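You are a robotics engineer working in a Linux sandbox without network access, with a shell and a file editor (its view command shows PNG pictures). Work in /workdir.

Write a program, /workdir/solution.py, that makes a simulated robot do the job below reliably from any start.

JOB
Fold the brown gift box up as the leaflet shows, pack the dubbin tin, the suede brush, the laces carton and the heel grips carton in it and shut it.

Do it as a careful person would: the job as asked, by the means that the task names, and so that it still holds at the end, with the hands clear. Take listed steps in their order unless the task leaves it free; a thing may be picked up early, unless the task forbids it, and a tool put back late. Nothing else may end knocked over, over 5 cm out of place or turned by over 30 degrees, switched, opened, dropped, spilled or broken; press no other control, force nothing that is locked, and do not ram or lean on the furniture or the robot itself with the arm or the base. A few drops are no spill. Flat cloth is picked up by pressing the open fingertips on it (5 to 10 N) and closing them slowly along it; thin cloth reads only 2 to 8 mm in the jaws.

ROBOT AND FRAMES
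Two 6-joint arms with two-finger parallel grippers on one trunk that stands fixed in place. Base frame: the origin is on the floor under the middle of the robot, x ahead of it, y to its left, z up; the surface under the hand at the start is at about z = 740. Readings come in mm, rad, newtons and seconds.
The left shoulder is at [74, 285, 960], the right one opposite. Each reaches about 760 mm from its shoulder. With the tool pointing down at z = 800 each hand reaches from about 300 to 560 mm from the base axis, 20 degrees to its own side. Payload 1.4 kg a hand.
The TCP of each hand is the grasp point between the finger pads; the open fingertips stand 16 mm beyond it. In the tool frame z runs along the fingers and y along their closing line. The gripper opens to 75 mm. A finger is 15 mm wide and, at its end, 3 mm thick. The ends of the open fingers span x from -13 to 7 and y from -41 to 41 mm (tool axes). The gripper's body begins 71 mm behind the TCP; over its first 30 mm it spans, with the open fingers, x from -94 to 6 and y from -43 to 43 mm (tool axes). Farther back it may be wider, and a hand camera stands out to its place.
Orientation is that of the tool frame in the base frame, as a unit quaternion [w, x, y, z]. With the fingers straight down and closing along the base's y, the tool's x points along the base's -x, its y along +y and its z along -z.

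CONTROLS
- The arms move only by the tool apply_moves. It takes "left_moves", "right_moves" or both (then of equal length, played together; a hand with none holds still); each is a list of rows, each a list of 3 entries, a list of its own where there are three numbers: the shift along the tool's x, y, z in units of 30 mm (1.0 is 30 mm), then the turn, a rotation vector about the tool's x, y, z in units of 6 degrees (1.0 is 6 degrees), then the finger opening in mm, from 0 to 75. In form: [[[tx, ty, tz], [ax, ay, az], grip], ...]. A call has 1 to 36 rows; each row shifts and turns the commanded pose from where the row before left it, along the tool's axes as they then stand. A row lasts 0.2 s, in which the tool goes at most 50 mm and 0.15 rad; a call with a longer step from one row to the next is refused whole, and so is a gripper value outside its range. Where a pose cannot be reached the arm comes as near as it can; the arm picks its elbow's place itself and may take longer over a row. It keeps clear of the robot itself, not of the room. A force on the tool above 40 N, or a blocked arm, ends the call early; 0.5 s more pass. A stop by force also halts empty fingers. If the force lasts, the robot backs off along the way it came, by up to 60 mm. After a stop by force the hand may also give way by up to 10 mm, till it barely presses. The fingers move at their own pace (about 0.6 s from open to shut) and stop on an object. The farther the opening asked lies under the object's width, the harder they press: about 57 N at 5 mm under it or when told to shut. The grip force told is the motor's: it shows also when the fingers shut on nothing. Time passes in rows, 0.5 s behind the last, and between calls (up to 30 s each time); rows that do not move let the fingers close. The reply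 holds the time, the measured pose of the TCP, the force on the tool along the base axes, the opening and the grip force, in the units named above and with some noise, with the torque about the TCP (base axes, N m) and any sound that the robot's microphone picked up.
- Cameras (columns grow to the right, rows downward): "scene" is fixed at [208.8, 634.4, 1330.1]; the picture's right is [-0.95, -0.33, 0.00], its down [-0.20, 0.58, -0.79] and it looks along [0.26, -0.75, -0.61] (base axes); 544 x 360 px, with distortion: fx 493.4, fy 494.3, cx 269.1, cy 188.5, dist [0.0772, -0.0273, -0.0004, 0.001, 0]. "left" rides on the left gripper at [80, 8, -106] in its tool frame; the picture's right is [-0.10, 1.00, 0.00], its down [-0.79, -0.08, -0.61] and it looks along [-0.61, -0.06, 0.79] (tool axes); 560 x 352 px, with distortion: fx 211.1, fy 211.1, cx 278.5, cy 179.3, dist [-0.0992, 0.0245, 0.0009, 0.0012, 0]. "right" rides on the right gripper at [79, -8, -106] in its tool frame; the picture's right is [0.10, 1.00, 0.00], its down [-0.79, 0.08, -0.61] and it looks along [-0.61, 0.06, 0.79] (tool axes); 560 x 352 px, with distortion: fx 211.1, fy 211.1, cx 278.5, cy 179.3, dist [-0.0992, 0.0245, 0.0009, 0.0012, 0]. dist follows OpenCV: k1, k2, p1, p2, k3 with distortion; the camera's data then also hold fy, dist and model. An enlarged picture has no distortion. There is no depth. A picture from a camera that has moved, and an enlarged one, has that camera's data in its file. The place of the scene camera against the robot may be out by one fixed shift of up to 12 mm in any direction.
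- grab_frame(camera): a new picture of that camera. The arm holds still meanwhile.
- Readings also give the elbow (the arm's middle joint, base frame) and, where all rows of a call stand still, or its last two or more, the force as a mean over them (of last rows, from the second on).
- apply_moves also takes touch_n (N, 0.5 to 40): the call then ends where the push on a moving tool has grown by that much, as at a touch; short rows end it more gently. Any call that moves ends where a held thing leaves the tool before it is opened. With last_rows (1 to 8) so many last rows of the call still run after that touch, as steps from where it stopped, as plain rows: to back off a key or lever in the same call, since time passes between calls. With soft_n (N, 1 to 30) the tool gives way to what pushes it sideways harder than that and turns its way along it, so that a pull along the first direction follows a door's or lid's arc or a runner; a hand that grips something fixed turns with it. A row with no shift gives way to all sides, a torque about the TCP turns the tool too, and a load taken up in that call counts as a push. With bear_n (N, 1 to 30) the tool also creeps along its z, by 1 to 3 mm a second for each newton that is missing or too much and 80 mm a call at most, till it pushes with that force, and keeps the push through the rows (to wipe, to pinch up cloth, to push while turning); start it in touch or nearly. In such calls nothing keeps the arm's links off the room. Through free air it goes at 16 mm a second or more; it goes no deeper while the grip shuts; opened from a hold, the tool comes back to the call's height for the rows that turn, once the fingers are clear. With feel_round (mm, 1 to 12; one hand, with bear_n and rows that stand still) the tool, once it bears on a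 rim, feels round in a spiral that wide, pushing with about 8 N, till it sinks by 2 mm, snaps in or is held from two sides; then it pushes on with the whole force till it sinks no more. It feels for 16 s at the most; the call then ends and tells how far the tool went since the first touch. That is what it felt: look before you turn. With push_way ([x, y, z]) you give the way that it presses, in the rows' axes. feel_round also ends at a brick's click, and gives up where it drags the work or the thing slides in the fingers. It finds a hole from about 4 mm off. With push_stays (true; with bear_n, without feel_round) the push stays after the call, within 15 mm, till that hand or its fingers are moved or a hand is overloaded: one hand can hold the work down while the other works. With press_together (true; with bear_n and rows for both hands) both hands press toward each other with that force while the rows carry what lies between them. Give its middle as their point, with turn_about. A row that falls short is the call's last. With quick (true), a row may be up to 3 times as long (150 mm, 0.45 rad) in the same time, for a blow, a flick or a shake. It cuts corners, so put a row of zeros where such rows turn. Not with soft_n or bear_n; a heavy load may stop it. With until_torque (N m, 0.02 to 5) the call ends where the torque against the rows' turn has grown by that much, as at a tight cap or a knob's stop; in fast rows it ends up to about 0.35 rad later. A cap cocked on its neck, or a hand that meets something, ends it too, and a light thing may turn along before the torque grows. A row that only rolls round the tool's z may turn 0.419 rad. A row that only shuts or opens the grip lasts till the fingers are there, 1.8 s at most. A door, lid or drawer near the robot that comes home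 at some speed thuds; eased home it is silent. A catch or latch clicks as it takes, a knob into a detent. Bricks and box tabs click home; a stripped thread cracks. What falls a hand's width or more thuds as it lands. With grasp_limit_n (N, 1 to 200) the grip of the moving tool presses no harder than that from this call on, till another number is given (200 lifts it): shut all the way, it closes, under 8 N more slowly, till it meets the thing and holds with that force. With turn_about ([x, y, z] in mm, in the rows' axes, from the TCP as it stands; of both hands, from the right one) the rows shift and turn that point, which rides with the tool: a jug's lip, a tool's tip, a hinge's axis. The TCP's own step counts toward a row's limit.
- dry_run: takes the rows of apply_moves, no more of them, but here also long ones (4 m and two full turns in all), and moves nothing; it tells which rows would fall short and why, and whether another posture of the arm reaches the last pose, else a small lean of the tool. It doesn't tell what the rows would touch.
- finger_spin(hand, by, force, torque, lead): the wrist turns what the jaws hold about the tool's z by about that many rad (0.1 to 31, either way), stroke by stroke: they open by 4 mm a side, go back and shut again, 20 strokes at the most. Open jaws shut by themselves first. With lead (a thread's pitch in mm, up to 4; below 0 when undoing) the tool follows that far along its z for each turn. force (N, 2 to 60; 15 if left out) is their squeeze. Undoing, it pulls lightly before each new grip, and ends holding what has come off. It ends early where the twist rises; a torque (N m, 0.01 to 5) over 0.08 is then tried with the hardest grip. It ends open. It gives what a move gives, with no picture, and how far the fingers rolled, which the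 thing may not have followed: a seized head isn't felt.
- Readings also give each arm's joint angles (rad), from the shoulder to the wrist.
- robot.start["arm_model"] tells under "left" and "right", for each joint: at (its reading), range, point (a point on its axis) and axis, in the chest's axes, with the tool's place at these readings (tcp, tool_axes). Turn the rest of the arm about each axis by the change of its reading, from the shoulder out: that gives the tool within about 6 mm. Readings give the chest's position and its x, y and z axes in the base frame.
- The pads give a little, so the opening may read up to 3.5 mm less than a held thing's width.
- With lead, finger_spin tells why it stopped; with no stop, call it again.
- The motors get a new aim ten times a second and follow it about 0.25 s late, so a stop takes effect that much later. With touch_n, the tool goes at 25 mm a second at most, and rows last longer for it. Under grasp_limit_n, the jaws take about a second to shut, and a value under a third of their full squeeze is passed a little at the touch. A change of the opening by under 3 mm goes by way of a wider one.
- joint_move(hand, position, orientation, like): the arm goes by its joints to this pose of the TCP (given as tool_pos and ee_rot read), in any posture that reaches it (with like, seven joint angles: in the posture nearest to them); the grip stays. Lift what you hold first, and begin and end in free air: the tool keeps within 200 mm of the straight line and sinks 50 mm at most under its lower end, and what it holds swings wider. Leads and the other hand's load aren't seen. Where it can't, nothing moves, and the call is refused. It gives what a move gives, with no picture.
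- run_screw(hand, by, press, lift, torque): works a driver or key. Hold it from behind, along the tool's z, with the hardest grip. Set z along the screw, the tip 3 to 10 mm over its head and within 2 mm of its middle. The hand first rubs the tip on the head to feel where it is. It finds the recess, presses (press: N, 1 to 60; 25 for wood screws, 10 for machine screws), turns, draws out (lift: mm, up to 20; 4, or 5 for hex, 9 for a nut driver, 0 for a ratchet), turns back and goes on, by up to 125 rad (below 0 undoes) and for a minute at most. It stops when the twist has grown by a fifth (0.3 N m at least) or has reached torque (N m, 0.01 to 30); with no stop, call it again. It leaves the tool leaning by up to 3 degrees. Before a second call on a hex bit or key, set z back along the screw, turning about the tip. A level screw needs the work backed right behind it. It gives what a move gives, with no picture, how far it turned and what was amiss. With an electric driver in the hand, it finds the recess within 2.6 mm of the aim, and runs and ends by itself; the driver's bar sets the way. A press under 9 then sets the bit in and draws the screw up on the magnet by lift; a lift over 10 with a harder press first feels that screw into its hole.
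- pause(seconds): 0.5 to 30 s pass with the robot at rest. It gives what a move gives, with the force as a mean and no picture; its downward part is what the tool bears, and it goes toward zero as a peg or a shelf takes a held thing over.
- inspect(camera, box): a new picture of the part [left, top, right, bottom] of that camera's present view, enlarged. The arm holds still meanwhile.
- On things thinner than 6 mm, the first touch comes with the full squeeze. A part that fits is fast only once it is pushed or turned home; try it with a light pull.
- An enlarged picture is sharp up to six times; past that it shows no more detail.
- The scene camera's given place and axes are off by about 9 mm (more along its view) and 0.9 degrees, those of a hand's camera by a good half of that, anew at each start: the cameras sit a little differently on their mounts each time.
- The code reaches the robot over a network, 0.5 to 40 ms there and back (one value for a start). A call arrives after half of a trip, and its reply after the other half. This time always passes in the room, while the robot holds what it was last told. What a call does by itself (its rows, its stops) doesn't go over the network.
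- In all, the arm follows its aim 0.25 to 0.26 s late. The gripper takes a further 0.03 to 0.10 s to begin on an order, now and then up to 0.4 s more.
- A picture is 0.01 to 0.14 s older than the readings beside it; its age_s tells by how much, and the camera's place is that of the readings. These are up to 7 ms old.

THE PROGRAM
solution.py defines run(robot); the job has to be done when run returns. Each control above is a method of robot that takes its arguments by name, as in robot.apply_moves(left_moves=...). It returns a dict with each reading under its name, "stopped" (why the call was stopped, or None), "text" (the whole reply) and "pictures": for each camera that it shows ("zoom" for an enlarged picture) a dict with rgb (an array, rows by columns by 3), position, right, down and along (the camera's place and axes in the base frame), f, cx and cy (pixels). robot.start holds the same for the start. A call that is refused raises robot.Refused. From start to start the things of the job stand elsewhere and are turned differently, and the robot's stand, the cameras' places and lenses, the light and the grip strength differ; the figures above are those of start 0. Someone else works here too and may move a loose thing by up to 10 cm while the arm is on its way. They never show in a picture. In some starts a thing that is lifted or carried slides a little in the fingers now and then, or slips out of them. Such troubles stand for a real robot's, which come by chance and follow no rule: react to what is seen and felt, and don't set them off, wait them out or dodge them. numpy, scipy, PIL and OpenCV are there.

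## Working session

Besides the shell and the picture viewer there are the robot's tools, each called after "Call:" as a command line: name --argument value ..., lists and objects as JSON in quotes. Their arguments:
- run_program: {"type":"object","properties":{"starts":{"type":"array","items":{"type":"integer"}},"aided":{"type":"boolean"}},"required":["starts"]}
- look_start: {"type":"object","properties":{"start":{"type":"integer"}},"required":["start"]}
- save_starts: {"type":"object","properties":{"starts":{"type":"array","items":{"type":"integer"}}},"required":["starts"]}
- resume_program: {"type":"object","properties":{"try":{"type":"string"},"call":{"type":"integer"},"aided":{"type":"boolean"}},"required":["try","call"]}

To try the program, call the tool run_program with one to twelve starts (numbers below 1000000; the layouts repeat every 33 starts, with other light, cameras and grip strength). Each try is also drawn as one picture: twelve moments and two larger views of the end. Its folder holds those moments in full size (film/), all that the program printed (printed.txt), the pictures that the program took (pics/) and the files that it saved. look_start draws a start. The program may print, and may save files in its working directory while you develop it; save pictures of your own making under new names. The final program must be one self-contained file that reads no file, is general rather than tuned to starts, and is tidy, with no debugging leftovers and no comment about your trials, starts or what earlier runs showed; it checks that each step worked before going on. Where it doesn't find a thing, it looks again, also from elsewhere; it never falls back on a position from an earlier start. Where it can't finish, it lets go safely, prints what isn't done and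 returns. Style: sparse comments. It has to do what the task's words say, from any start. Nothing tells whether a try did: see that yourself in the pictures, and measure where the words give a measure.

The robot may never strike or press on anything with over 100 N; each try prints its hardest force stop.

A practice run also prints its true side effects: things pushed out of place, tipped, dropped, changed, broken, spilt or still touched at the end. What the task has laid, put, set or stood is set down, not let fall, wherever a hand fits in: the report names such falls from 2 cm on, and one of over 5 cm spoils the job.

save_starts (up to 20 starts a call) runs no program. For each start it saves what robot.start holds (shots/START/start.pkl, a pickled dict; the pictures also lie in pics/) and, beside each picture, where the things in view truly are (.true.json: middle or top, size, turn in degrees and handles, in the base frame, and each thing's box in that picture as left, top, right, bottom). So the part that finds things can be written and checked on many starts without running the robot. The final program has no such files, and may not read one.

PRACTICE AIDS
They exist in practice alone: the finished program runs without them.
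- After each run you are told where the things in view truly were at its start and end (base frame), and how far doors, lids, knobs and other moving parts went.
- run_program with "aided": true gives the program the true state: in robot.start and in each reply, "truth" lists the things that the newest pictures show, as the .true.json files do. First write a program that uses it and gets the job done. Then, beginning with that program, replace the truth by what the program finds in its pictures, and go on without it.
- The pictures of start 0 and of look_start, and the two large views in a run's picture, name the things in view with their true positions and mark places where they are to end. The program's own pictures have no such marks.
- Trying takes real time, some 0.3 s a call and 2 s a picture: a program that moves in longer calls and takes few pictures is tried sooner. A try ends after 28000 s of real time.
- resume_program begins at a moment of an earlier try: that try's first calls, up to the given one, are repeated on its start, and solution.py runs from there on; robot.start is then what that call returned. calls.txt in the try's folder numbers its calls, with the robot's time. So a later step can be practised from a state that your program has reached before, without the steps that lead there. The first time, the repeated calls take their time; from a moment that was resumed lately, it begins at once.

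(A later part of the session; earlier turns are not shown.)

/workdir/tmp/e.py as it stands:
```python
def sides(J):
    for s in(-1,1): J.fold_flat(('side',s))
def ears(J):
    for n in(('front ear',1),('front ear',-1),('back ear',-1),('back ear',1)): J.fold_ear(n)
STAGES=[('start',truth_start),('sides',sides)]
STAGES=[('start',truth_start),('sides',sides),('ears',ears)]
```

```bash
cd /workdir && wc -l src/*.py tmp/head.py tmp/e.py && cat b.sh rr.sh
```

```text
  263 src/fit.py
  199 src/job.py
  115 src/kin.py
   94 src/model.py
  159 src/motion.py
  228 src/moves.py
  103 src/plan.py
   89 src/world.py
   76 tmp/head.py
    6 tmp/e.py
 1332 total
cd /workdir; (for f in $(cat order.txt); do cat src/$f.py; done; cat tmp/head.py ${1:-tmp/e.py}) > solution.py; python3 -m py_compile solution.py
cd /workdir; d=$(ls -dt runs/* | head -1); grep -v " look " $d/printed.txt | sed -E 's/ at \[[^]]*\]//; s/ +/ /g' | cut -c1-${2:-150} | head -${1:-60}
```

```bash
cd /workdir && cat src/kin.py src/model.py src/motion.py
```

```text
import math
import re
from itertools import product

import cv2
import numpy as np
from scipy import ndimage
from scipy.optimize import least_squares
from scipy.spatial.distance import cdist
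from scipy.spatial.transform import Rotation

# ---------------------------------------------------------------- geometry

EX, EY, EZ = np.eye(3)
DOWN = np.diag([-1.0, 1.0, -1.0])
HANDS = ("left", "right")
SIDE = {"left": 1, "right": -1}
OTHER = {"left": "right", "right": "left"}


def vec(*a):
    return np.array(a, float)


def unit(v):
    return np.asarray(v, float) / np.linalg.norm(v)


def rotv(v):
    return cv2.Rodrigues(np.asarray(v, float))[0]


def logr(R):
    return Rotation.from_matrix(R).as_rotvec()


def rot(axis, deg):
    return rotv(unit(axis) * math.radians(deg))


def pose(R=None, p=None):
    T = np.eye(4)
    if R is not None:
        T[:3, :3] = R
    if p is not None:
        T[:3, 3] = p
    return T


def inv(T):
    return pose(T[:3, :3].T, -T[:3, :3].T @ T[:3, 3])


def move_pts(T, P):
    return np.asarray(P, float) @ T[:3, :3].T + T[:3, 3]


def about(point, axis, deg):
    R = rot(axis, deg)
    return pose(R, np.asarray(point, float) - R @ point)


def blend(A, B, t):
    return pose(A[:3, :3] @ rotv(t * logr(A[:3, :3].T @ B[:3, :3])), A[:3, 3] + t * (B[:3, 3] - A[:3, 3]))


def gap(A, B):
    return np.linalg.norm(A[:3, 3] - B[:3, 3]), math.degrees(np.linalg.norm(logr(A[:3, :3].T @ B[:3, :3])))


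def wrap(deg):
    return (deg + 180) % 360 - 180


def heading(v):
    return math.degrees(math.atan2(v[1], v[0]))


# ---------------------------------------------------------------- arm model

LOW = vec(-2.583, -1.535, 0.035, -1.535, 0.035, -2.059)
HIGH = vec(2.583, 2.059, 3.054, 1.535, 3.106, 2.059)
UPPER, FORE, FORE_BEND = 264.0, math.hypot(245, 60), math.atan2(60, 245)


def arm_frames(hand, q):
    """Frames of the six links and of the tool; at home they all have the base's axes."""
    s = SIDE[hand]
    axes = (-s * EZ, EY, EY, EY, s * EX, s * EZ)
    steps = ((60, 300 * s, 960), (20, 0, 0), (0, 0, 264), (245, 0, 60), (0, 0, -74), (0, 0, 0))
    home = (0, 0, math.pi / 2, math.pi / 2, math.pi / 2, 0)
    T, out = np.eye(4), []
    for axis, step, a, a0 in zip(axes, steps, q, home):
        T = T @ pose(rotv(axis * (a - a0)), step)
        out.append(T)
    return out + [T @ pose(DOWN, (-44, 0, -166.3))]


def joints_for(hand, T):
    """Joint angles for a tool pose, and the least room to a limit (rad; below 0 if out of reach)."""
    s = SIDE[hand]
    x, z = T[:3, 0], T[:3, 2]
    w = T[:3, 3] - 44 * x - 166.3 * z - vec(60, 300 * s, 960)
    yaw = math.atan2(w[1], w[0])
    out, n = vec(math.cos(yaw), math.sin(yaw), 0), vec(-math.sin(yaw), math.cos(yaw), 0)
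    pitch = math.atan2(-z @ out, -z[2])
    r, h = w @ out - 20 + 74 * math.sin(pitch), w[2] + 74 * math.cos(pitch)
    c = (r * r + h * h - UPPER ** 2 - FORE ** 2) / (2 * UPPER * FORE)
    bend = math.acos(min(max(c, -1), 1))
    q2 = math.pi / 2 - math.atan2(h, r) - math.atan2(FORE * math.sin(bend), UPPER + FORE * math.cos(bend))
    q3 = bend + FORE_BEND
    lean = math.asin(min(max(z @ n, -1), 1))
    local = (rotv(EZ * yaw) @ rotv(EY * pitch) @ rotv(EX * lean)).T @ -x
    q = vec(-s * yaw, q2, q3, pitch - q2 - q3 + math.pi, math.pi / 2 + s * lean, s * math.atan2(local[1], local[0]))
    return q, min((q - LOW).min(), (HIGH - q).min(), (0.97 - c) * 3)


# ---------------------------------------------------------------- the box

# Box frame: origin under the middle of the base, x toward the lid, y to the left, z up.
TABLE, CARD = 740.0, 3.0


def mirrored(half):
    return half + [(u, -v) for u, v in half[::-1]]


# name: parent, a point of the crease, its axis, outline on the flat blank
PANELS = {
    "base": (None, (0, 0), (0, 0), mirrored([(67.5, 101.5), (-67.5, 101.5)])),
    "front": ("base", (-67.5, 0), (0, 1), mirrored([(-67.5, 101.5), (-110.5, 101.5)])),
    "rim": ("front", (-110.5, 0), (0, 1), mirrored([(-110.5, 97.8), (-117.4, 97.5)])),
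    "inner": ("rim", (-117.4, 0), (0, 1), mirrored([(-117.4, 97.5), (-156.4, 94.5), (-156.4, 72.5), (-159.4, 70.5),
                                                    (-159.4, 39.5), (-156.4, 37.2)])),
    "back": ("base", (67.5, 0), (0, -1), mirrored([(110.5, 100.2), (67.5, 100.2)])),
    "lid": ("back", (110.5, 0), (0, -1), mirrored([(235.5, 97), (110.5, 97)])),
    "flap": ("lid", (235.5, 0), (0, -1), mirrored([(269.5, 80.1), (235.5, 90.8)])),
}
for _s in (1, -1):
    for _name, _parent, _point, _axis, _outline in (
            ("side", "base", (0, 101.5), (_s, 0), [(64.2, 101.5), (64.2, 142.6), (-64.2, 142.6), (-64.2, 101.5)]),
            ("front ear", ("side", _s), (-64.2, 123), (0, 1),
             [(-64.2, 103.5), (-64.2, 141.1), (-99.5, 141.1), (-118.7, 130.7), (-118.7, 103.5)]),
            ("back ear", ("side", _s), (64.2, 123), (0, -1),
             [(64.2, 103.5), (113.7, 103.5), (113.7, 130.6), (94.2, 141.1), (64.2, 141.1)]),
            ("wing", "lid", (173, 97), (_s, 0),
             [(228, 97), (214, 130.8), (154, 130.8), (140, 124), (130, 117.3), (122.6, 110.5), (118, 103.7),
              (116.3, 97)])):
        PANELS[_name, _s] = (_parent, (_point[0], _point[1] * _s), _axis, [(u, v * _s) for u, v in _outline][::_s])
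SLOTS = [[(-57.7, 37.2 * s), (-57.7, 73.5 * s), (-62.5, 73.5 * s), (-62.5, 37.2 * s)] for s in (1, -1)]


def panel_pose(name, angles):
    """Takes points of the flat blank to where the folds (degrees) put that panel, in the box frame."""
    parent, point, axis, _ = PANELS[name]
    if parent is None:
        return np.eye(4)
    return panel_pose(parent, angles) @ about((*point, CARD / 2), (*axis, 0), angles.get(name, 0.0))


# ---------------------------------------------------------------- pictures

class View:
    def __init__(self, pic):
        self.rgb = pic["rgb"]
        u, _, vt = np.linalg.svd(np.array([pic["right"], pic["down"], pic["along"]], float).T)
        self.T = pose(u @ vt, pic["position"])
        self.f = vec(pic["f"], pic.get("fy", pic["f"]))
        self.c = vec(pic["cx"], pic["cy"])
        self.dist = np.array(pic.get("dist", np.zeros(5)), float)
        self.size = vec(self.rgb.shape[1], self.rgb.shape[0])
        self.mask = self._tones = None

    def tones(self):
        """Log brightness, two log colour ratios, and the mask."""
        if self._tones is None:
            r, g, b = np.log(self.rgb.astype(np.float32) + 6).transpose(2, 0, 1)
            mask = np.zeros_like(r) if self.mask is None else self.mask.astype(np.float32)
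            self._tones = np.dstack([0.4 * r + 0.45 * g + 0.15 * b, r - g, g - b, mask])
        return self._tones

    def pixels(self, P, T=None):
        T = self.T if T is None else T
        d = (np.asarray(P, float) - T[:3, 3]) @ T[:3, :3]
        z = np.maximum(d[..., 2], 1e-3)
        x, y = d[..., 0] / z, d[..., 1] / z
        k1, k2, p1, p2, _ = self.dist
        r2 = np.minimum(x * x + y * y, 4.0)
        k = 1 + k1 * r2 + k2 * r2 * r2
        return np.stack([x * k + 2 * p1 * x * y + p2 * (r2 + 2 * x * x),
                         y * k + p1 * (r2 + 2 * y * y) + 2 * p2 * x * y], -1) * self.f + self.c

    def rays(self, px):
        d = (np.asarray(px, float) - self.c) / self.f
        x, y = d[..., 0], d[..., 1]
        k1, k2, p1, p2, _ = self.dist
        for _ in range(12 if k1 else 0):
            r2 = x * x + y * y
            k = 1 + k1 * r2 + k2 * r2 * r2
            x, y = ((d[..., 0] - 2 * p1 * x * y - p2 * (r2 + 2 * x * x)) / k,
                    (d[..., 1] - p1 * (r2 + 2 * y * y) - 2 * p2 * x * y) / k)
        return np.stack([x, y, np.ones_like(x)], -1) @ self.T[:3, :3].T

    def on_level(self, px, z):
        d = self.rays(px)
        return self.T[:3, 3] + d * ((z - self.T[2, 3]) / d[..., 2])[..., None]

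    def inside(self, px, margin=0):
        return ((px > margin) & (px < self.size - 1 - margin)).all(-1)


# ---------------------------------------------------------------- motion

STIFF = vec(80, 80, 80, 10, 10, 10)                 # N m / rad
STICK = np.radians([0.3, 1.15, 1.0, 1.5, 1.4, 1.7])  # lag of each joint behind its aim, from friction
TIP = 16.0


class Trouble(Exception):
    pass


def jacobian(hand, q, point):
    s = SIDE[hand]
    axes = (-s * EZ, EY, EY, EY, s * EX, s * EZ)
    return np.array([np.cross(F[:3, :3] @ a, point - F[:3, 3]) for F, a in zip(arm_frames(hand, q), axes)]).T


def strain(hand, q, step):
    """How far the joints' aims have to lead for the step's force."""
    return jacobian(hand, q, move_pts(step.T, step.at)).T @ step.force / 1000 / STIFF if step.force.any() else 0 * q


class Step:
    """One row: the tool's true pose, the opening, and the force that the tool is to exert at a point of it."""

    def __init__(self, T, grip, force=(0, 0, 0), at=(0, 0, TIP)):
        self.T, self.grip, self.force, self.at = T, float(grip), np.array(force, float), np.array(at, float)

    def moved(self, T):
        return Step(T @ self.T, self.grip, T[:3, :3] @ self.force, self.at)

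    def slack(self, lift=0.0):
        return Step(pose(p=lift * EZ) @ self.T, self.grip, at=self.at)

    def toward(self, other, t):
        return Step(blend(self.T, other.T, t), self.grip + t * (other.grip - self.grip),
                    self.force + t * (other.force - self.force), self.at + t * (other.at - self.at))


class Arm:
    def __init__(self, hand, reading):
        self.hand = hand
        self.offset = np.zeros(6)  # true joint angles less the read ones
        self.mount = None
        self.update(reading)
        self.resync()
        self.travel = np.zeros(6)

    def resync(self):
        self.aim = self.read.copy()
        self.q_goal = self.q.copy()
        self.goal = Step(self.true(), min(self.width, 75))
        self.way, self.trim = np.zeros(6), np.zeros(6)

    def update(self, r):
        h = self.hand
        w, x, y, z = r[h + "_ee_rot"]
        self.q = np.array(r[h + "_joint angles"])[[0, 1, 3, 4, 5, 6]]
        self.read = pose(Rotation.from_quat([x, y, z, w]).as_matrix(), r[h + "_tool_pos"])
        self.q += joints_for(h, self.read)[0] - self.q if abs(joints_for(h, self.read)[0] - self.q).max() < 0.02 else 0
        self.width = r[h + "_gripper_width"]
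        self.force = np.array(r[h + "_ft_force"])

    def true(self):
        return arm_frames(self.hand, self.q + self.offset)[-1]

    def set_offset(self, offset):
        self.offset = offset
        self.goal = Step(arm_frames(self.hand, self.q_goal + offset)[-1], self.goal.grip, self.goal.force, self.goal.at)

    def room(self, T):
        """How far the joints stay from their limits at a true pose of the tool."""
        q, room = joints_for(self.hand, T)
        q = q - self.offset
        return min(room + 0.05, (q - LOW).min(), (HIGH - q).min())

    def aim_for(self, step):
        """The pose to command so that friction and the wanted force leave the tool at the step's pose."""
        q = joints_for(self.hand, step.T)[0] - self.offset
        self.way = np.clip(self.way + (q - self.q_goal) / math.radians(0.12), -1, 1)
        self.travel += abs(q - self.q_goal)
        self.trim *= np.exp(-abs(q - self.q_goal) / math.radians(8))
        self.q_goal, self.goal = q, step
        q = q + STICK * self.way + self.trim + strain(self.hand, q + self.offset, step)
        return arm_frames(self.hand, np.clip(q, LOW + 0.01, HIGH - 0.01))[-1]


class Rig:
    def __init__(self, robot):
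        self.robot = robot
        self.arm = {h: Arm(h, robot.start) for h in HANDS}
        self.last = robot.start
        self.slips = 0

    def note(self, reading):
        self.last = reading
        for arm in self.arm.values():
            arm.update(reading)

    def play(self, left=None, right=None, **options):
        paths = {h: p for h, p in (("left", left), ("right", right)) if p}
        count = max(len(p) for p in paths.values())
        for h, path in paths.items():
            if min(self.arm[h].room(s.T) for s in path) < -0.005:
                raise Trouble(f"the {h} hand cannot reach")
        rows, origin = {h: [] for h in paths}, []
        for k in range(count):
            steps = {h: p[min(k, len(p) - 1)] for h, p in paths.items()}
            aims = {h: self.arm[h].aim_for(s) for h, s in steps.items()}
            parts = max(math.ceil(max(d / 48, a / 8.3, 0.01)) for d, a in (gap(self.arm[h].aim, aims[h]) for h in paths))
            origin += [k] * parts
            for h in paths:
                arm = self.arm[h]
                first = arm.aim
                for i in range(parts):
                    T = blend(first, aims[h], (i + 1) / parts)
                    D = inv(arm.aim) @ T
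                    rows[h].append([(D[:3, 3] / 30).tolist(), (np.degrees(logr(D[:3, :3])) / 6).tolist(), steps[h].grip])
                    arm.aim = T
        for k in range(0, len(origin), 36):
            self.note(self.robot.apply_moves(**{h + "_moves": r[k:k + 36] for h, r in rows.items()}, **options))
            why = self.last["stopped"]
            if why:
                for h in paths:
                    self.arm[h].resync()
                if "left the tool" not in why:
                    raise Trouble(why)
                self.slips += 1
                done = origin[min(k + int(re.search(r"row (\d+)", self.last["text"]).group(1)), len(origin)) - 1]
                return self.play(**{h: p[min(done, len(p) - 1):] for h, p in paths.items()}, **options)
        return self.last

    def line(self, hand, *steps, speed=30.0, turn=6.0):
        """Rows from the arm's present goal through the steps."""
        out, a = [], self.arm[hand].goal
        for b in steps:
            d, ang = gap(a.T, b.T)
            n = math.ceil(max(d / speed, ang / turn, np.linalg.norm(b.force - a.force) / 4, 1))
            out += [a.toward(b, (i + 1) / n) for i in range(n)]
            a = b
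        return out

    def go(self, hand, *steps, **pace):
        return self.play(**{hand: self.line(hand, *steps, **pace)})

    def settle(self, hand, within=0.8, tries=3):
        """In free air: takes out what the joints have fallen short of the goal."""
        arm = self.arm[hand]
        for _ in range(tries):
            if np.linalg.norm(move_pts(arm.true(), arm.goal.at) - move_pts(arm.goal.T, arm.goal.at)) < within:
                return
            miss = arm.q_goal - arm.q
            far = abs(miss) > np.radians([0.05, 0.05, 0.05, 0.12, 0.12, 0.3])
            turned = far & (miss * arm.way < 0)
            arm.trim = np.where(turned, -(arm.trim + miss), np.where(far, arm.trim + miss, arm.trim))
            arm.way = np.where(far, np.sign(miss), arm.way)
            self.play(**{hand: [arm.goal]})
```

```bash
cd /workdir && cat src/world.py src/plan.py src/moves.py
```

```text
# ---------------------------------------------------------------- what is known of the arms and the box

FOLDS = NAMES[1:]
JOINT_DOUBT = vec(1.2, 1.5, 2.0, 3.0, 2.5, 2.5)  # degrees, fixed for a start
PLAY_DOUBT = vec(0.35, 0.25, 0.3, 0.8, 0.7, 0.9)  # degrees, changes as a joint moves


class World:
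    """A Kalman filter over the joints' errors, the box's place and its folds."""

    def __init__(self, rig, place, doubt):
        self.rig = rig
        self.mean = np.r_[np.zeros(24), place, np.zeros(len(FOLDS))]
        self.cov = np.diag(np.r_[JOINT_DOUBT, PLAY_DOUBT, JOINT_DOUBT, PLAY_DOUBT, doubt, np.zeros(len(FOLDS))] ** 2)

    @property
    def box(self):
        return self.box_at(self.mean[24:27])

    @staticmethod
    def box_at(place):
        return pose(rot(EZ, place[2]), (place[0], place[1], TABLE))

    @property
    def angles(self):
        return dict(zip(FOLDS, self.mean[27:]))

    def crease(self, name):
        """x along the crease, y the way its panel lies when flat, z the way it rises."""
        parent, point, axis, _ = PANELS[name]
        a = vec(*axis, 0)
        return self.box @ panel_pose(parent, self.angles) @ pose(np.c_[a, np.cross(EZ, a), EZ], (*point, CARD / 2))

    def loosen(self, shift, turn):
        self.cov[24:27, 24:27] += np.diag(vec(shift, shift, turn) ** 2)

    def expect(self, name, angle, doubt=0.0):
        k = 27 + FOLDS.index(name)
        self.mean[k], self.cov[k], self.cov[:, k] = angle, 0, 0
        self.cov[k, k] = doubt ** 2

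    def age(self, hand):
        arm, k = self.rig.arm[hand], 6 + 12 * HANDS.index(hand)
        keep = np.ones(len(self.mean))
        keep[k:k + 6] = 0.97 * np.exp(-np.degrees(arm.travel) / 12)
        arm.travel = np.zeros(6)
        self.mean *= keep
        self.cov *= np.outer(keep, keep)
        self.cov[k:k + 6, k:k + 6] += np.diag(PLAY_DOUBT ** 2 * (1 - keep[k:k + 6] ** 2))

    def picture(self, hand):
        arm = self.rig.arm[hand]
        reply = self.rig.robot.grab_frame(camera=hand)
        view = View(reply["pictures"][hand])
        if arm.mount is None:
            arm.mount, quality = camera_mount(view, inv(arm.read) @ view.T, arm.width)
            print("mount", hand, arm.mount[:3, 3], quality)
        view.mask = finger_mask(view, view.T @ inv(arm.mount), arm.width)
        self.reply = reply
        return view

    def look(self, hand, panels=None, least=0.33):
        arm, k = self.rig.arm[hand], 12 * HANDS.index(hand)
        view = self.picture(hand)
        self.age(hand)
        free = [j for j in range(27, len(self.mean)) if self.cov[j, j] > 0.01]
        pick = np.eye(len(self.mean))
        A = np.r_[pick[k:k + 6] + pick[k + 6:k + 12], pick[24:27], pick[free]]
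        S = A @ self.cov @ A.T
        L, known = np.linalg.cholesky(S), self.angles

        def scene(z):
            y = A @ self.mean + L @ z
            camera = arm_frames(hand, arm.q + np.radians(y[:6]))[-1] @ arm.mount
            return [inv(self.box_at(y[6:9])) @ camera], {**known, **{FOLDS[j - 27]: a for j, a in zip(free, y[9:])}}

        fit = Fit([view], scene, np.full(len(S), 1.3), panels)
        self.fit, self.view, self.seen = fit, view, scene(fit.x)
        if fit.count < 25 or fit.quality < least:
            return False
        left = np.linalg.inv(np.eye(len(S)) + 0.5 * (fit.H - np.eye(len(S))) / 1.3 ** 2)
        gain = self.cov @ A.T @ np.linalg.inv(S)
        self.mean += gain @ L @ fit.x
        self.cov -= gain @ (S - L @ left @ L.T) @ gain.T
        for i, h in enumerate(HANDS):
            self.rig.arm[h].set_offset(np.radians(self.mean[12 * i:12 * i + 6] + self.mean[12 * i + 6:12 * i + 12]))
        return True


# ---------------------------------------------------------------- room to move

FINGER = np.array([(x, y, z) for z, thick, slant in ((16, 3, -4), (0, 6, -18), (-16, 10, -28), (-32, 16, -39),
                                                    (-52, 24, -58)) for x, y in ((6, 0), (6, thick), (slant, 0),
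                                                                                 (slant, thick / 2))], float)
# Balls (x, y, z, radius) on the tool, on the wrist and on the forearm.
ON_TOOL = np.array([(x, y, -82, 13) for x in (-84, -57, -30, -4) for y in (-38, 0, 38)]
                   + [(-44, 0, z, 32) for z in (-115, -140, -166)]
                   + [(10, 0, -120, 10), (35, 0, -120, 10), (60, 0, -120, 10), (88, 0, -116, 22)], float)
ON_WRIST = np.array([(45, 0, -74, 33), (75, 0, -74, 33), (0, 0, -37, 36), (0, 0, 0, 44)], float)
ON_FOREARM = np.array([(245 * t, 0, 60 * t, 38) for t in (0, 0.2, 0.4, 0.6, 0.8)], float)
RADII = np.r_[np.zeros(2 * len(FINGER)), ON_TOOL[:, 3], ON_WRIST[:, 3], ON_FOREARM[:, 3]]
ON_FINGER = np.arange(len(RADII)) < 2 * len(FINGER)
ON_TIP = ON_FINGER & (np.arange(len(RADII)) % len(FINGER) < 4)
ON_CAMERA = np.r_[np.zeros(2 * len(FINGER)), ON_TOOL[:, 0] > 0, np.zeros(len(ON_WRIST) + len(ON_FOREARM))] > 0
BOUNDS = np.array([(*o.min(0), 0, *o.max(0), CARD) for o in OUTLINES]).reshape(-1, 2, 3)


def hull(hand, q, grip):
    frames = arm_frames(hand, q)
    finger = FINGER + (0, grip / 2, 0)
    return np.r_[move_pts(frames[-1], np.r_[finger, finger * (1, -1, 1), ON_TOOL[:, :3]]),
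                 move_pts(frames[3], ON_WRIST[:, :3]), move_pts(frames[2], ON_FOREARM[:, :3])]


def hull_at(hand, step):
    return hull(hand, joints_for(hand, step.T)[0], step.grip)


def apart(A, B):
    """The least gap between any of the hulls A and the hull B."""
    return (cdist(np.reshape(A, (-1, 3)), B).reshape(-1, len(RADII), len(RADII)) - RADII[:, None] - RADII).min()


def from_trunk(P):
    return np.where(P[:, 2] < 1000, P[:, 0] - RADII - np.where(ON_CAMERA, 135, 172), 99).min()


class Room:
    """What stands in the way of an arm: card, blocks (pose, corners), the table and the trunk."""

    def __init__(self, box, angles, blocks):
        card = list(zip(box @ all_panel_poses(angles), BOUNDS))
        self.frames = np.array([inv(T) for T, _ in card + blocks])
        self.bounds = np.array([b for _, b in card + blocks], float)

    def clearance(self, P, touching=None):
        local = P @ self.frames[:, :3, :3].transpose(0, 2, 1) + self.frames[:, None, :3, 3]
        out = np.maximum(self.bounds[:, None, 0] - local, local - self.bounds[:, None, 1])
        d = np.linalg.norm(np.maximum(out, 0), axis=2) + np.minimum(out.max(2), 0) - RADII
        level = P[:, 2] - TABLE - RADII
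        if touching is not None:
            d[:len(BOUNDS), touching], level[touching] = 99, 99
        return min(d.min(), level.min(), from_trunk(P))


class Trial:
    """Steps tried out on the model: merit is above 0 if the arm can do them, and grows with the room to spare."""

    def __init__(self, arm, steps, room, touching):
        hand, joints = arm.hand, []
        self.merit = 10.0
        for step in steps:
            self.merit = min(self.merit, math.degrees(arm.room(step.T)) - 2)
            if self.merit <= 0:
                return
        for step in steps:
            q = joints_for(hand, step.T)[0]
            aim = q + strain(hand, q, step)
            joints.append((q, aim, step.grip))
            self.merit = min(self.merit, math.degrees(np.minimum(aim - arm.offset - LOW, HIGH - aim + arm.offset).min()) - 1)
            if self.merit <= 0:
                return
        self.true = np.array([hull(hand, q, grip) for q, _, grip in joints])
        self.aimed = np.array([hull(hand, aim, grip) for _, aim, grip in joints])
        self.merit = min(self.merit, *(room.clearance(P, touching) - 3 for P in self.true), *map(from_trunk, self.aimed))

    def beside(self, other):
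        """The same for these steps while the other arm stands at its first."""
        return min(apart(self.true, other.true[0]) - 12, apart(self.aimed, other.aimed[0]) - 24,
                   apart(self.aimed, other.true[0]) - 4)


def raised(hand, T, lift):
    """That much higher, and drawn in toward the shoulder if it has to be."""
    inward = unit((vec(60, 300 * SIDE[hand], 0) - T[:3, 3]) * (1, 1, 0))
    for back in range(0, 80, 10):
        out = pose(p=lift * EZ + back * inward) @ T
        if joints_for(hand, out)[1] > 0.03:
            break
    return out


def by_joints(hand, a, b, degrees=5.0):
    qa, qb = joints_for(hand, a.T)[0], joints_for(hand, b.T)[0]
    n = math.ceil(max(np.degrees(abs(qb - qa) / (0.8, 1, 1, 1.4, 1.4, 1.6)).max() / degrees, 1))
    return [Step(arm_frames(hand, qa + (qb - qa) * (i + 1) / n)[-1], b.grip, at=b.at) for i in range(n - 1)] + [b]


def rest_step(hand):
    return Step(pose(DOWN, (270, 290 * SIDE[hand], 900)), 75)


# ---------------------------------------------------------------- the moves of the folds, in the box frame

UPRIGHT = {name: 90.0 for name in FOLDS}


def crease_frame(name, angles=None):
    """x along the crease, y the way its panel lies when flat, z the way it rises."""
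    parent, point, axis, _ = PANELS[name]
    a = vec(*axis, 0)
    return panel_pose(parent, angles or {}) @ pose(np.c_[a, np.cross(EZ, a), EZ], (*point, CARD / 2))


def polar(r, deg, aside=0.0):
    """A place r along a panel folded by deg, and that far off its outer face."""
    a = math.radians(deg)
    return vec(r * math.cos(a) + aside * math.sin(a), r * math.sin(a) - aside * math.cos(a))


def tool_at(R, point, at):
    return pose(R, np.asarray(point, float) - R @ at)


def holds(points, force):
    """Ways to press the card down with the shut fingertips."""
    out = []
    for point, azimuth, tilt, roll in product(points, range(0, 360, 45), (15, 35), range(0, 360, 90)):
        R = rot(EZ, azimuth) @ rot(EY, -tilt) @ rot(EZ, roll) @ DOWN
        at = vec(1, 0, TIP) - (5, 2.5, 0) * np.sign(R[2].round(3))
        out.append(Step(tool_at(R, (*point, CARD), at), 0, force, at))
    return out


class Across:
    """A hand set to a crease, closing across it. Places and forces are (y, z) in the crease's frame."""

    def __init__(self, frame, flip, lean, along):
        self.frame, self.flip, self.lean = frame @ pose(p=along * EX), flip, lean
        self.cost = 0.1 * abs(lean) + 0.02 * abs(along)

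    def step(self, place, tilt, grip, finger, force=(0, 0)):
        """finger is how far outward of the jaws' middle the fingertips' line meets the place."""
        at = vec(1 + np.clip(self.lean, -5, 5), self.flip * finger, TIP)
        R = rot(EX, tilt) @ rot(EZ, 90 - 90 * self.flip) @ DOWN @ rot(EY, -self.lean)
        return Step(tool_at(R, (0, *place), at), grip, (0, *force), at).moved(self.frame)


class Pry(Across):
    """Pinching a flat panel between its cut edge and a fingertip behind its crease, and tipping it up."""

    def __init__(self, name, length, *way):
        super().__init__(crease_frame(name), *way)
        self.length, self.wide = length, length + 24

    def astride(self, slant, z, press=0.0, grip=None):
        return self.step((self.wide / 2 - 17, z), slant, grip or self.wide, 0, (0, -press))

    def tipped(self, tilt, span, grip, press=22.0):
        return self.step((self.length - span, CARD / 2), tilt, grip, -span / 2, (0, -press))

    def sample(self):
        return [self.astride(-4, 30), self.astride(-8, 0, 11), self.tipped(21, self.wide - 10, self.wide)]


class Flat(Across):
    """Raising a panel that lies on the table, with the pad of the outer finger."""

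    def __init__(self, name, length, moment, *way):
        super().__init__(crease_frame(name), *way)
        self.length, self.moment = length, moment

    def pad(self, place, force=(0, 0)):
        return self.step(place, -12, 32, 16, force)

    def above(self, z):
        return self.pad((self.length + 7, z))

    def arc(self, deg, share=1.0):
        r = 0.7 * self.length
        return self.pad(polar(r, deg, CARD / 2), polar(share * self.moment / r, deg + 90))

    def sweep(self):
        n, low, f = self.length, -CARD / 2, self.moment / self.length
        return [self.pad((n + 7, low), (0, -2)), self.pad((n - 2, low), (-1.6 * f, 0)),
                self.pad((0.85 * n, 0.4 * n), (-1.5 * f, 0)), self.pad((0.5 * n, 0.6 * n), (-f, 0)),
                *[self.arc(deg) for deg in np.linspace(90, 150, 7)]]

    def sample(self):
        return [self.above(30), self.sweep()[1], *self.sweep()[4::3]]


class Front(Flat):
    """Raising the front wall and rolling the inner wall over it, with the back of the inner finger."""

    def __init__(self, *way):
        super().__init__("front", 88.9, 330, *way)

    def lead(self, place, tilt, grip, force=(0, 0)):
        return self.step(place, tilt, grip, -grip / 2 - 2.7, force)

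    def over(self, deg, tilt, grip, share=1.0):
        """The fingertip on the inner wall when that has turned by deg from upright."""
        rim = polar(6.9, 90 + min(0.7 * deg, 90)) + (0, 43)
        return self.lead(rim + polar(27, 90 + deg, CARD / 2), tilt, grip, polar(share * 11, 180 + deg))

    def sweep(self):
        n = self.length
        return [self.lead((n + 8, 2), -22, 0), self.lead((n - 3, 2), -22, 0, (-6, 0)),
                *[self.lead(polar(r, deg), -22, 0, (-f, 0)) for r, deg, f in ((86, 20, 6), (80, 40, 5), (74, 60, 4), (70, 80, 4))],
                self.over(0, -18, 10, 0.7), self.over(25, -14, 25), self.over(50, -12, 40), self.over(75, -12, 55),
                self.over(95, -12, 55)]

    def tuck(self):
        """The outer finger keeps the front wall up while the jaws draw the inner wall down to it."""
        out = []
        for deg, tilt in ((100, -12), (115, -10), (130, -7), (145, -4), (160, -2), (175, 0)):
            y, z = polar(27, 90 + deg, CARD / 2) + (-6.9, 43)
            grip = CARD / 2 - y
            out.append(self.step((y, z), tilt, grip, -grip / 2, (0, -11 * math.sin(math.radians(deg)))))
        return out

    def sample(self):
        return [self.above(30), *self.sweep()[1::3], self.tuck()[-1]]


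class Handle(Across):
    """Pinching an upright side."""

    def __init__(self, side, *way):
        super().__init__(crease_frame(("side", side)), *way)

    def at(self, z, grip):
        return self.step((0, z), 0, grip, 0)


class Ear:
    """Folding an ear of an upright side round with the shut fingertips. The side is soft by then, so the hand tilts
    to meet the ear low down."""

    SECTION = np.array([(x, y, z) for z, xs, half in ((0, (-4, 6), 2.7), (-30, (-27, 6), 9)) for x in xs for y in (-half, half)])
    KEYS = (0, 25, 50, 145)

    def __init__(self, name, yaw, azimuth, lean):
        self.frame = crease_frame(name, UPRIGHT)
        self.R = rot(EZ, azimuth) @ rot(EY, -lean) @ rot(EZ, yaw - azimuth) @ DOWN
        self.tilts = np.array([self.tilt_for(deg) for deg in self.KEYS])
        self.cost = 0.1 * lean + 0.1 * np.degrees(np.linalg.norm(self.tilts, axis=1)).mean()

    def direction(self, deg):
        return self.frame[:3, 1:3] @ polar(1, deg)

    def tilt_for(self, deg):
        push = self.direction(deg + 90)
        for tilt in np.radians(np.arange(0, 50, 4))[:, None] * np.cross(push, EZ):
            ahead = self.SECTION @ (rotv(tilt) @ self.R).T @ push
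            if ahead[4:].max() - ahead[:4].max() < -6 * math.cos(math.radians(deg)):
                break
        return tilt

    def behind(self, deg, force=0.0, back=0.0, z=11.0):
        out, push = self.direction(deg), self.direction(deg + 90)
        R = rotv([np.interp(deg, self.KEYS, t) for t in self.tilts.T]) @ self.R
        section = self.SECTION @ R.T
        point = self.frame[:3, 3] + out * (36 - (section[:4] @ out).mean()) - push * ((section @ push).max() + CARD / 2 + back)
        return Step(tool_at(R, (*point[:2], z), vec(0, 0, TIP)), 0, force * push)

    def above(self, z):
        return self.behind(0, 0, 14 + 0.25 * z, 11 + z)

    def sweep(self):
        return [self.behind(deg, 1.7) for deg in range(0, 145, 12)] + [self.behind(148, 3.5)]

    def sample(self):
        return [self.above(40), *self.sweep()[::4]]


def across(kind, alongs, *args):
    return [kind(*args, flip, lean, along) for flip in (1, -1) for lean in (0, 10, 20, 30, -10) for along in alongs]


def pry_moves(name):
    kind, s = name if isinstance(name, tuple) else (name, 0)
    if kind == "front":
        return across(Pry, (0, -25, 25), "rim", 45.9)
    return across(Pry, *{"side": ((0, -35, 35), name, 41.1), "wing": ((11 * s, -5 * s, 27 * s), name, 33.8),
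                         "flap": ((0, -45, 45), name, 34)}[kind])


def fold_moves(name):
    """The ways to make a fold, and the ways for the other hand to hold the card meanwhile."""
    kind, s = name if isinstance(name, tuple) else (name, 0)
    if kind == "side":
        return across(Flat, (0, -35, 35), name, 41.1, 210), holds(product((-35, 0, 35), [-50 * s]), (0, 8 * s, -22))
    if kind == "wing":
        return (across(Flat, (11 * s, -5 * s, 27 * s), name, 33.8, 185),
                holds(product((135, 175, 210), [-50 * s]), (0, 8 * s, -22)))
    if kind == "flap":
        return across(Flat, (0, -45, 45), name, 34, 300), holds(product((130, 160), (-50, 0, 50)), (11, 0, -26))
    if kind == "front":
        return across(Front, (0, -25, 25)), holds(product((25, 95), (-55, 0, 55)), (-4, 0, -18))
    ways = [Ear(name, yaw, azimuth, lean) for yaw in range(0, 360, 45)
            for azimuth, lean in [(0, 0)] + [(a, 15) for a in range(0, 360, 45)]]
    return ways, holds(product((-30, 30), (-50 * s, -20 * s)), (0, 0, -14))


def choose_one(arms, box, ways, room):
    """The best of the ways for one hand with the box at that pose: (merit, hand, way), or None."""
    tried = [(Trial(arms[hand], [s.moved(box) for s in way.sample()], room, ON_FINGER).merit, hand, way)
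             for hand in HANDS for way in ways]
    return max(((m - way.cost, hand, way) for m, hand, way in tried if m > 0), key=lambda t: t[0], default=None)


def choose(arms, box, ways, held, room):
    """The best pair of a way and a hold with the box at that pose: (merit, hand, way, hold), or None."""
    best = None
    for hand in HANDS:
        tried = [(Trial(arms[hand], [s.moved(box) for s in way.keys], room, ON_FINGER), way) for way in ways]
        tried = sorted((t for t in tried if t[0].merit > 0), key=lambda t: t[1].cost - t[0].merit)[:6]
        holders = [(Trial(arms[OTHER[hand]], [s.moved(box)], room, ON_TIP), s) for s in held if tried]
        for trial, way in tried:
            for other, hold in holders:
                if other.merit > 0 and (best is None or min(trial.merit, other.merit) - way.cost > best[0]):
                    room_between = trial.beside(other)
                    value = min(trial.merit, other.merit, room_between / 2) - way.cost
                    if room_between > 0 and (best is None or value > best[0]):
                        best = value, hand, way, hold
    return best
```

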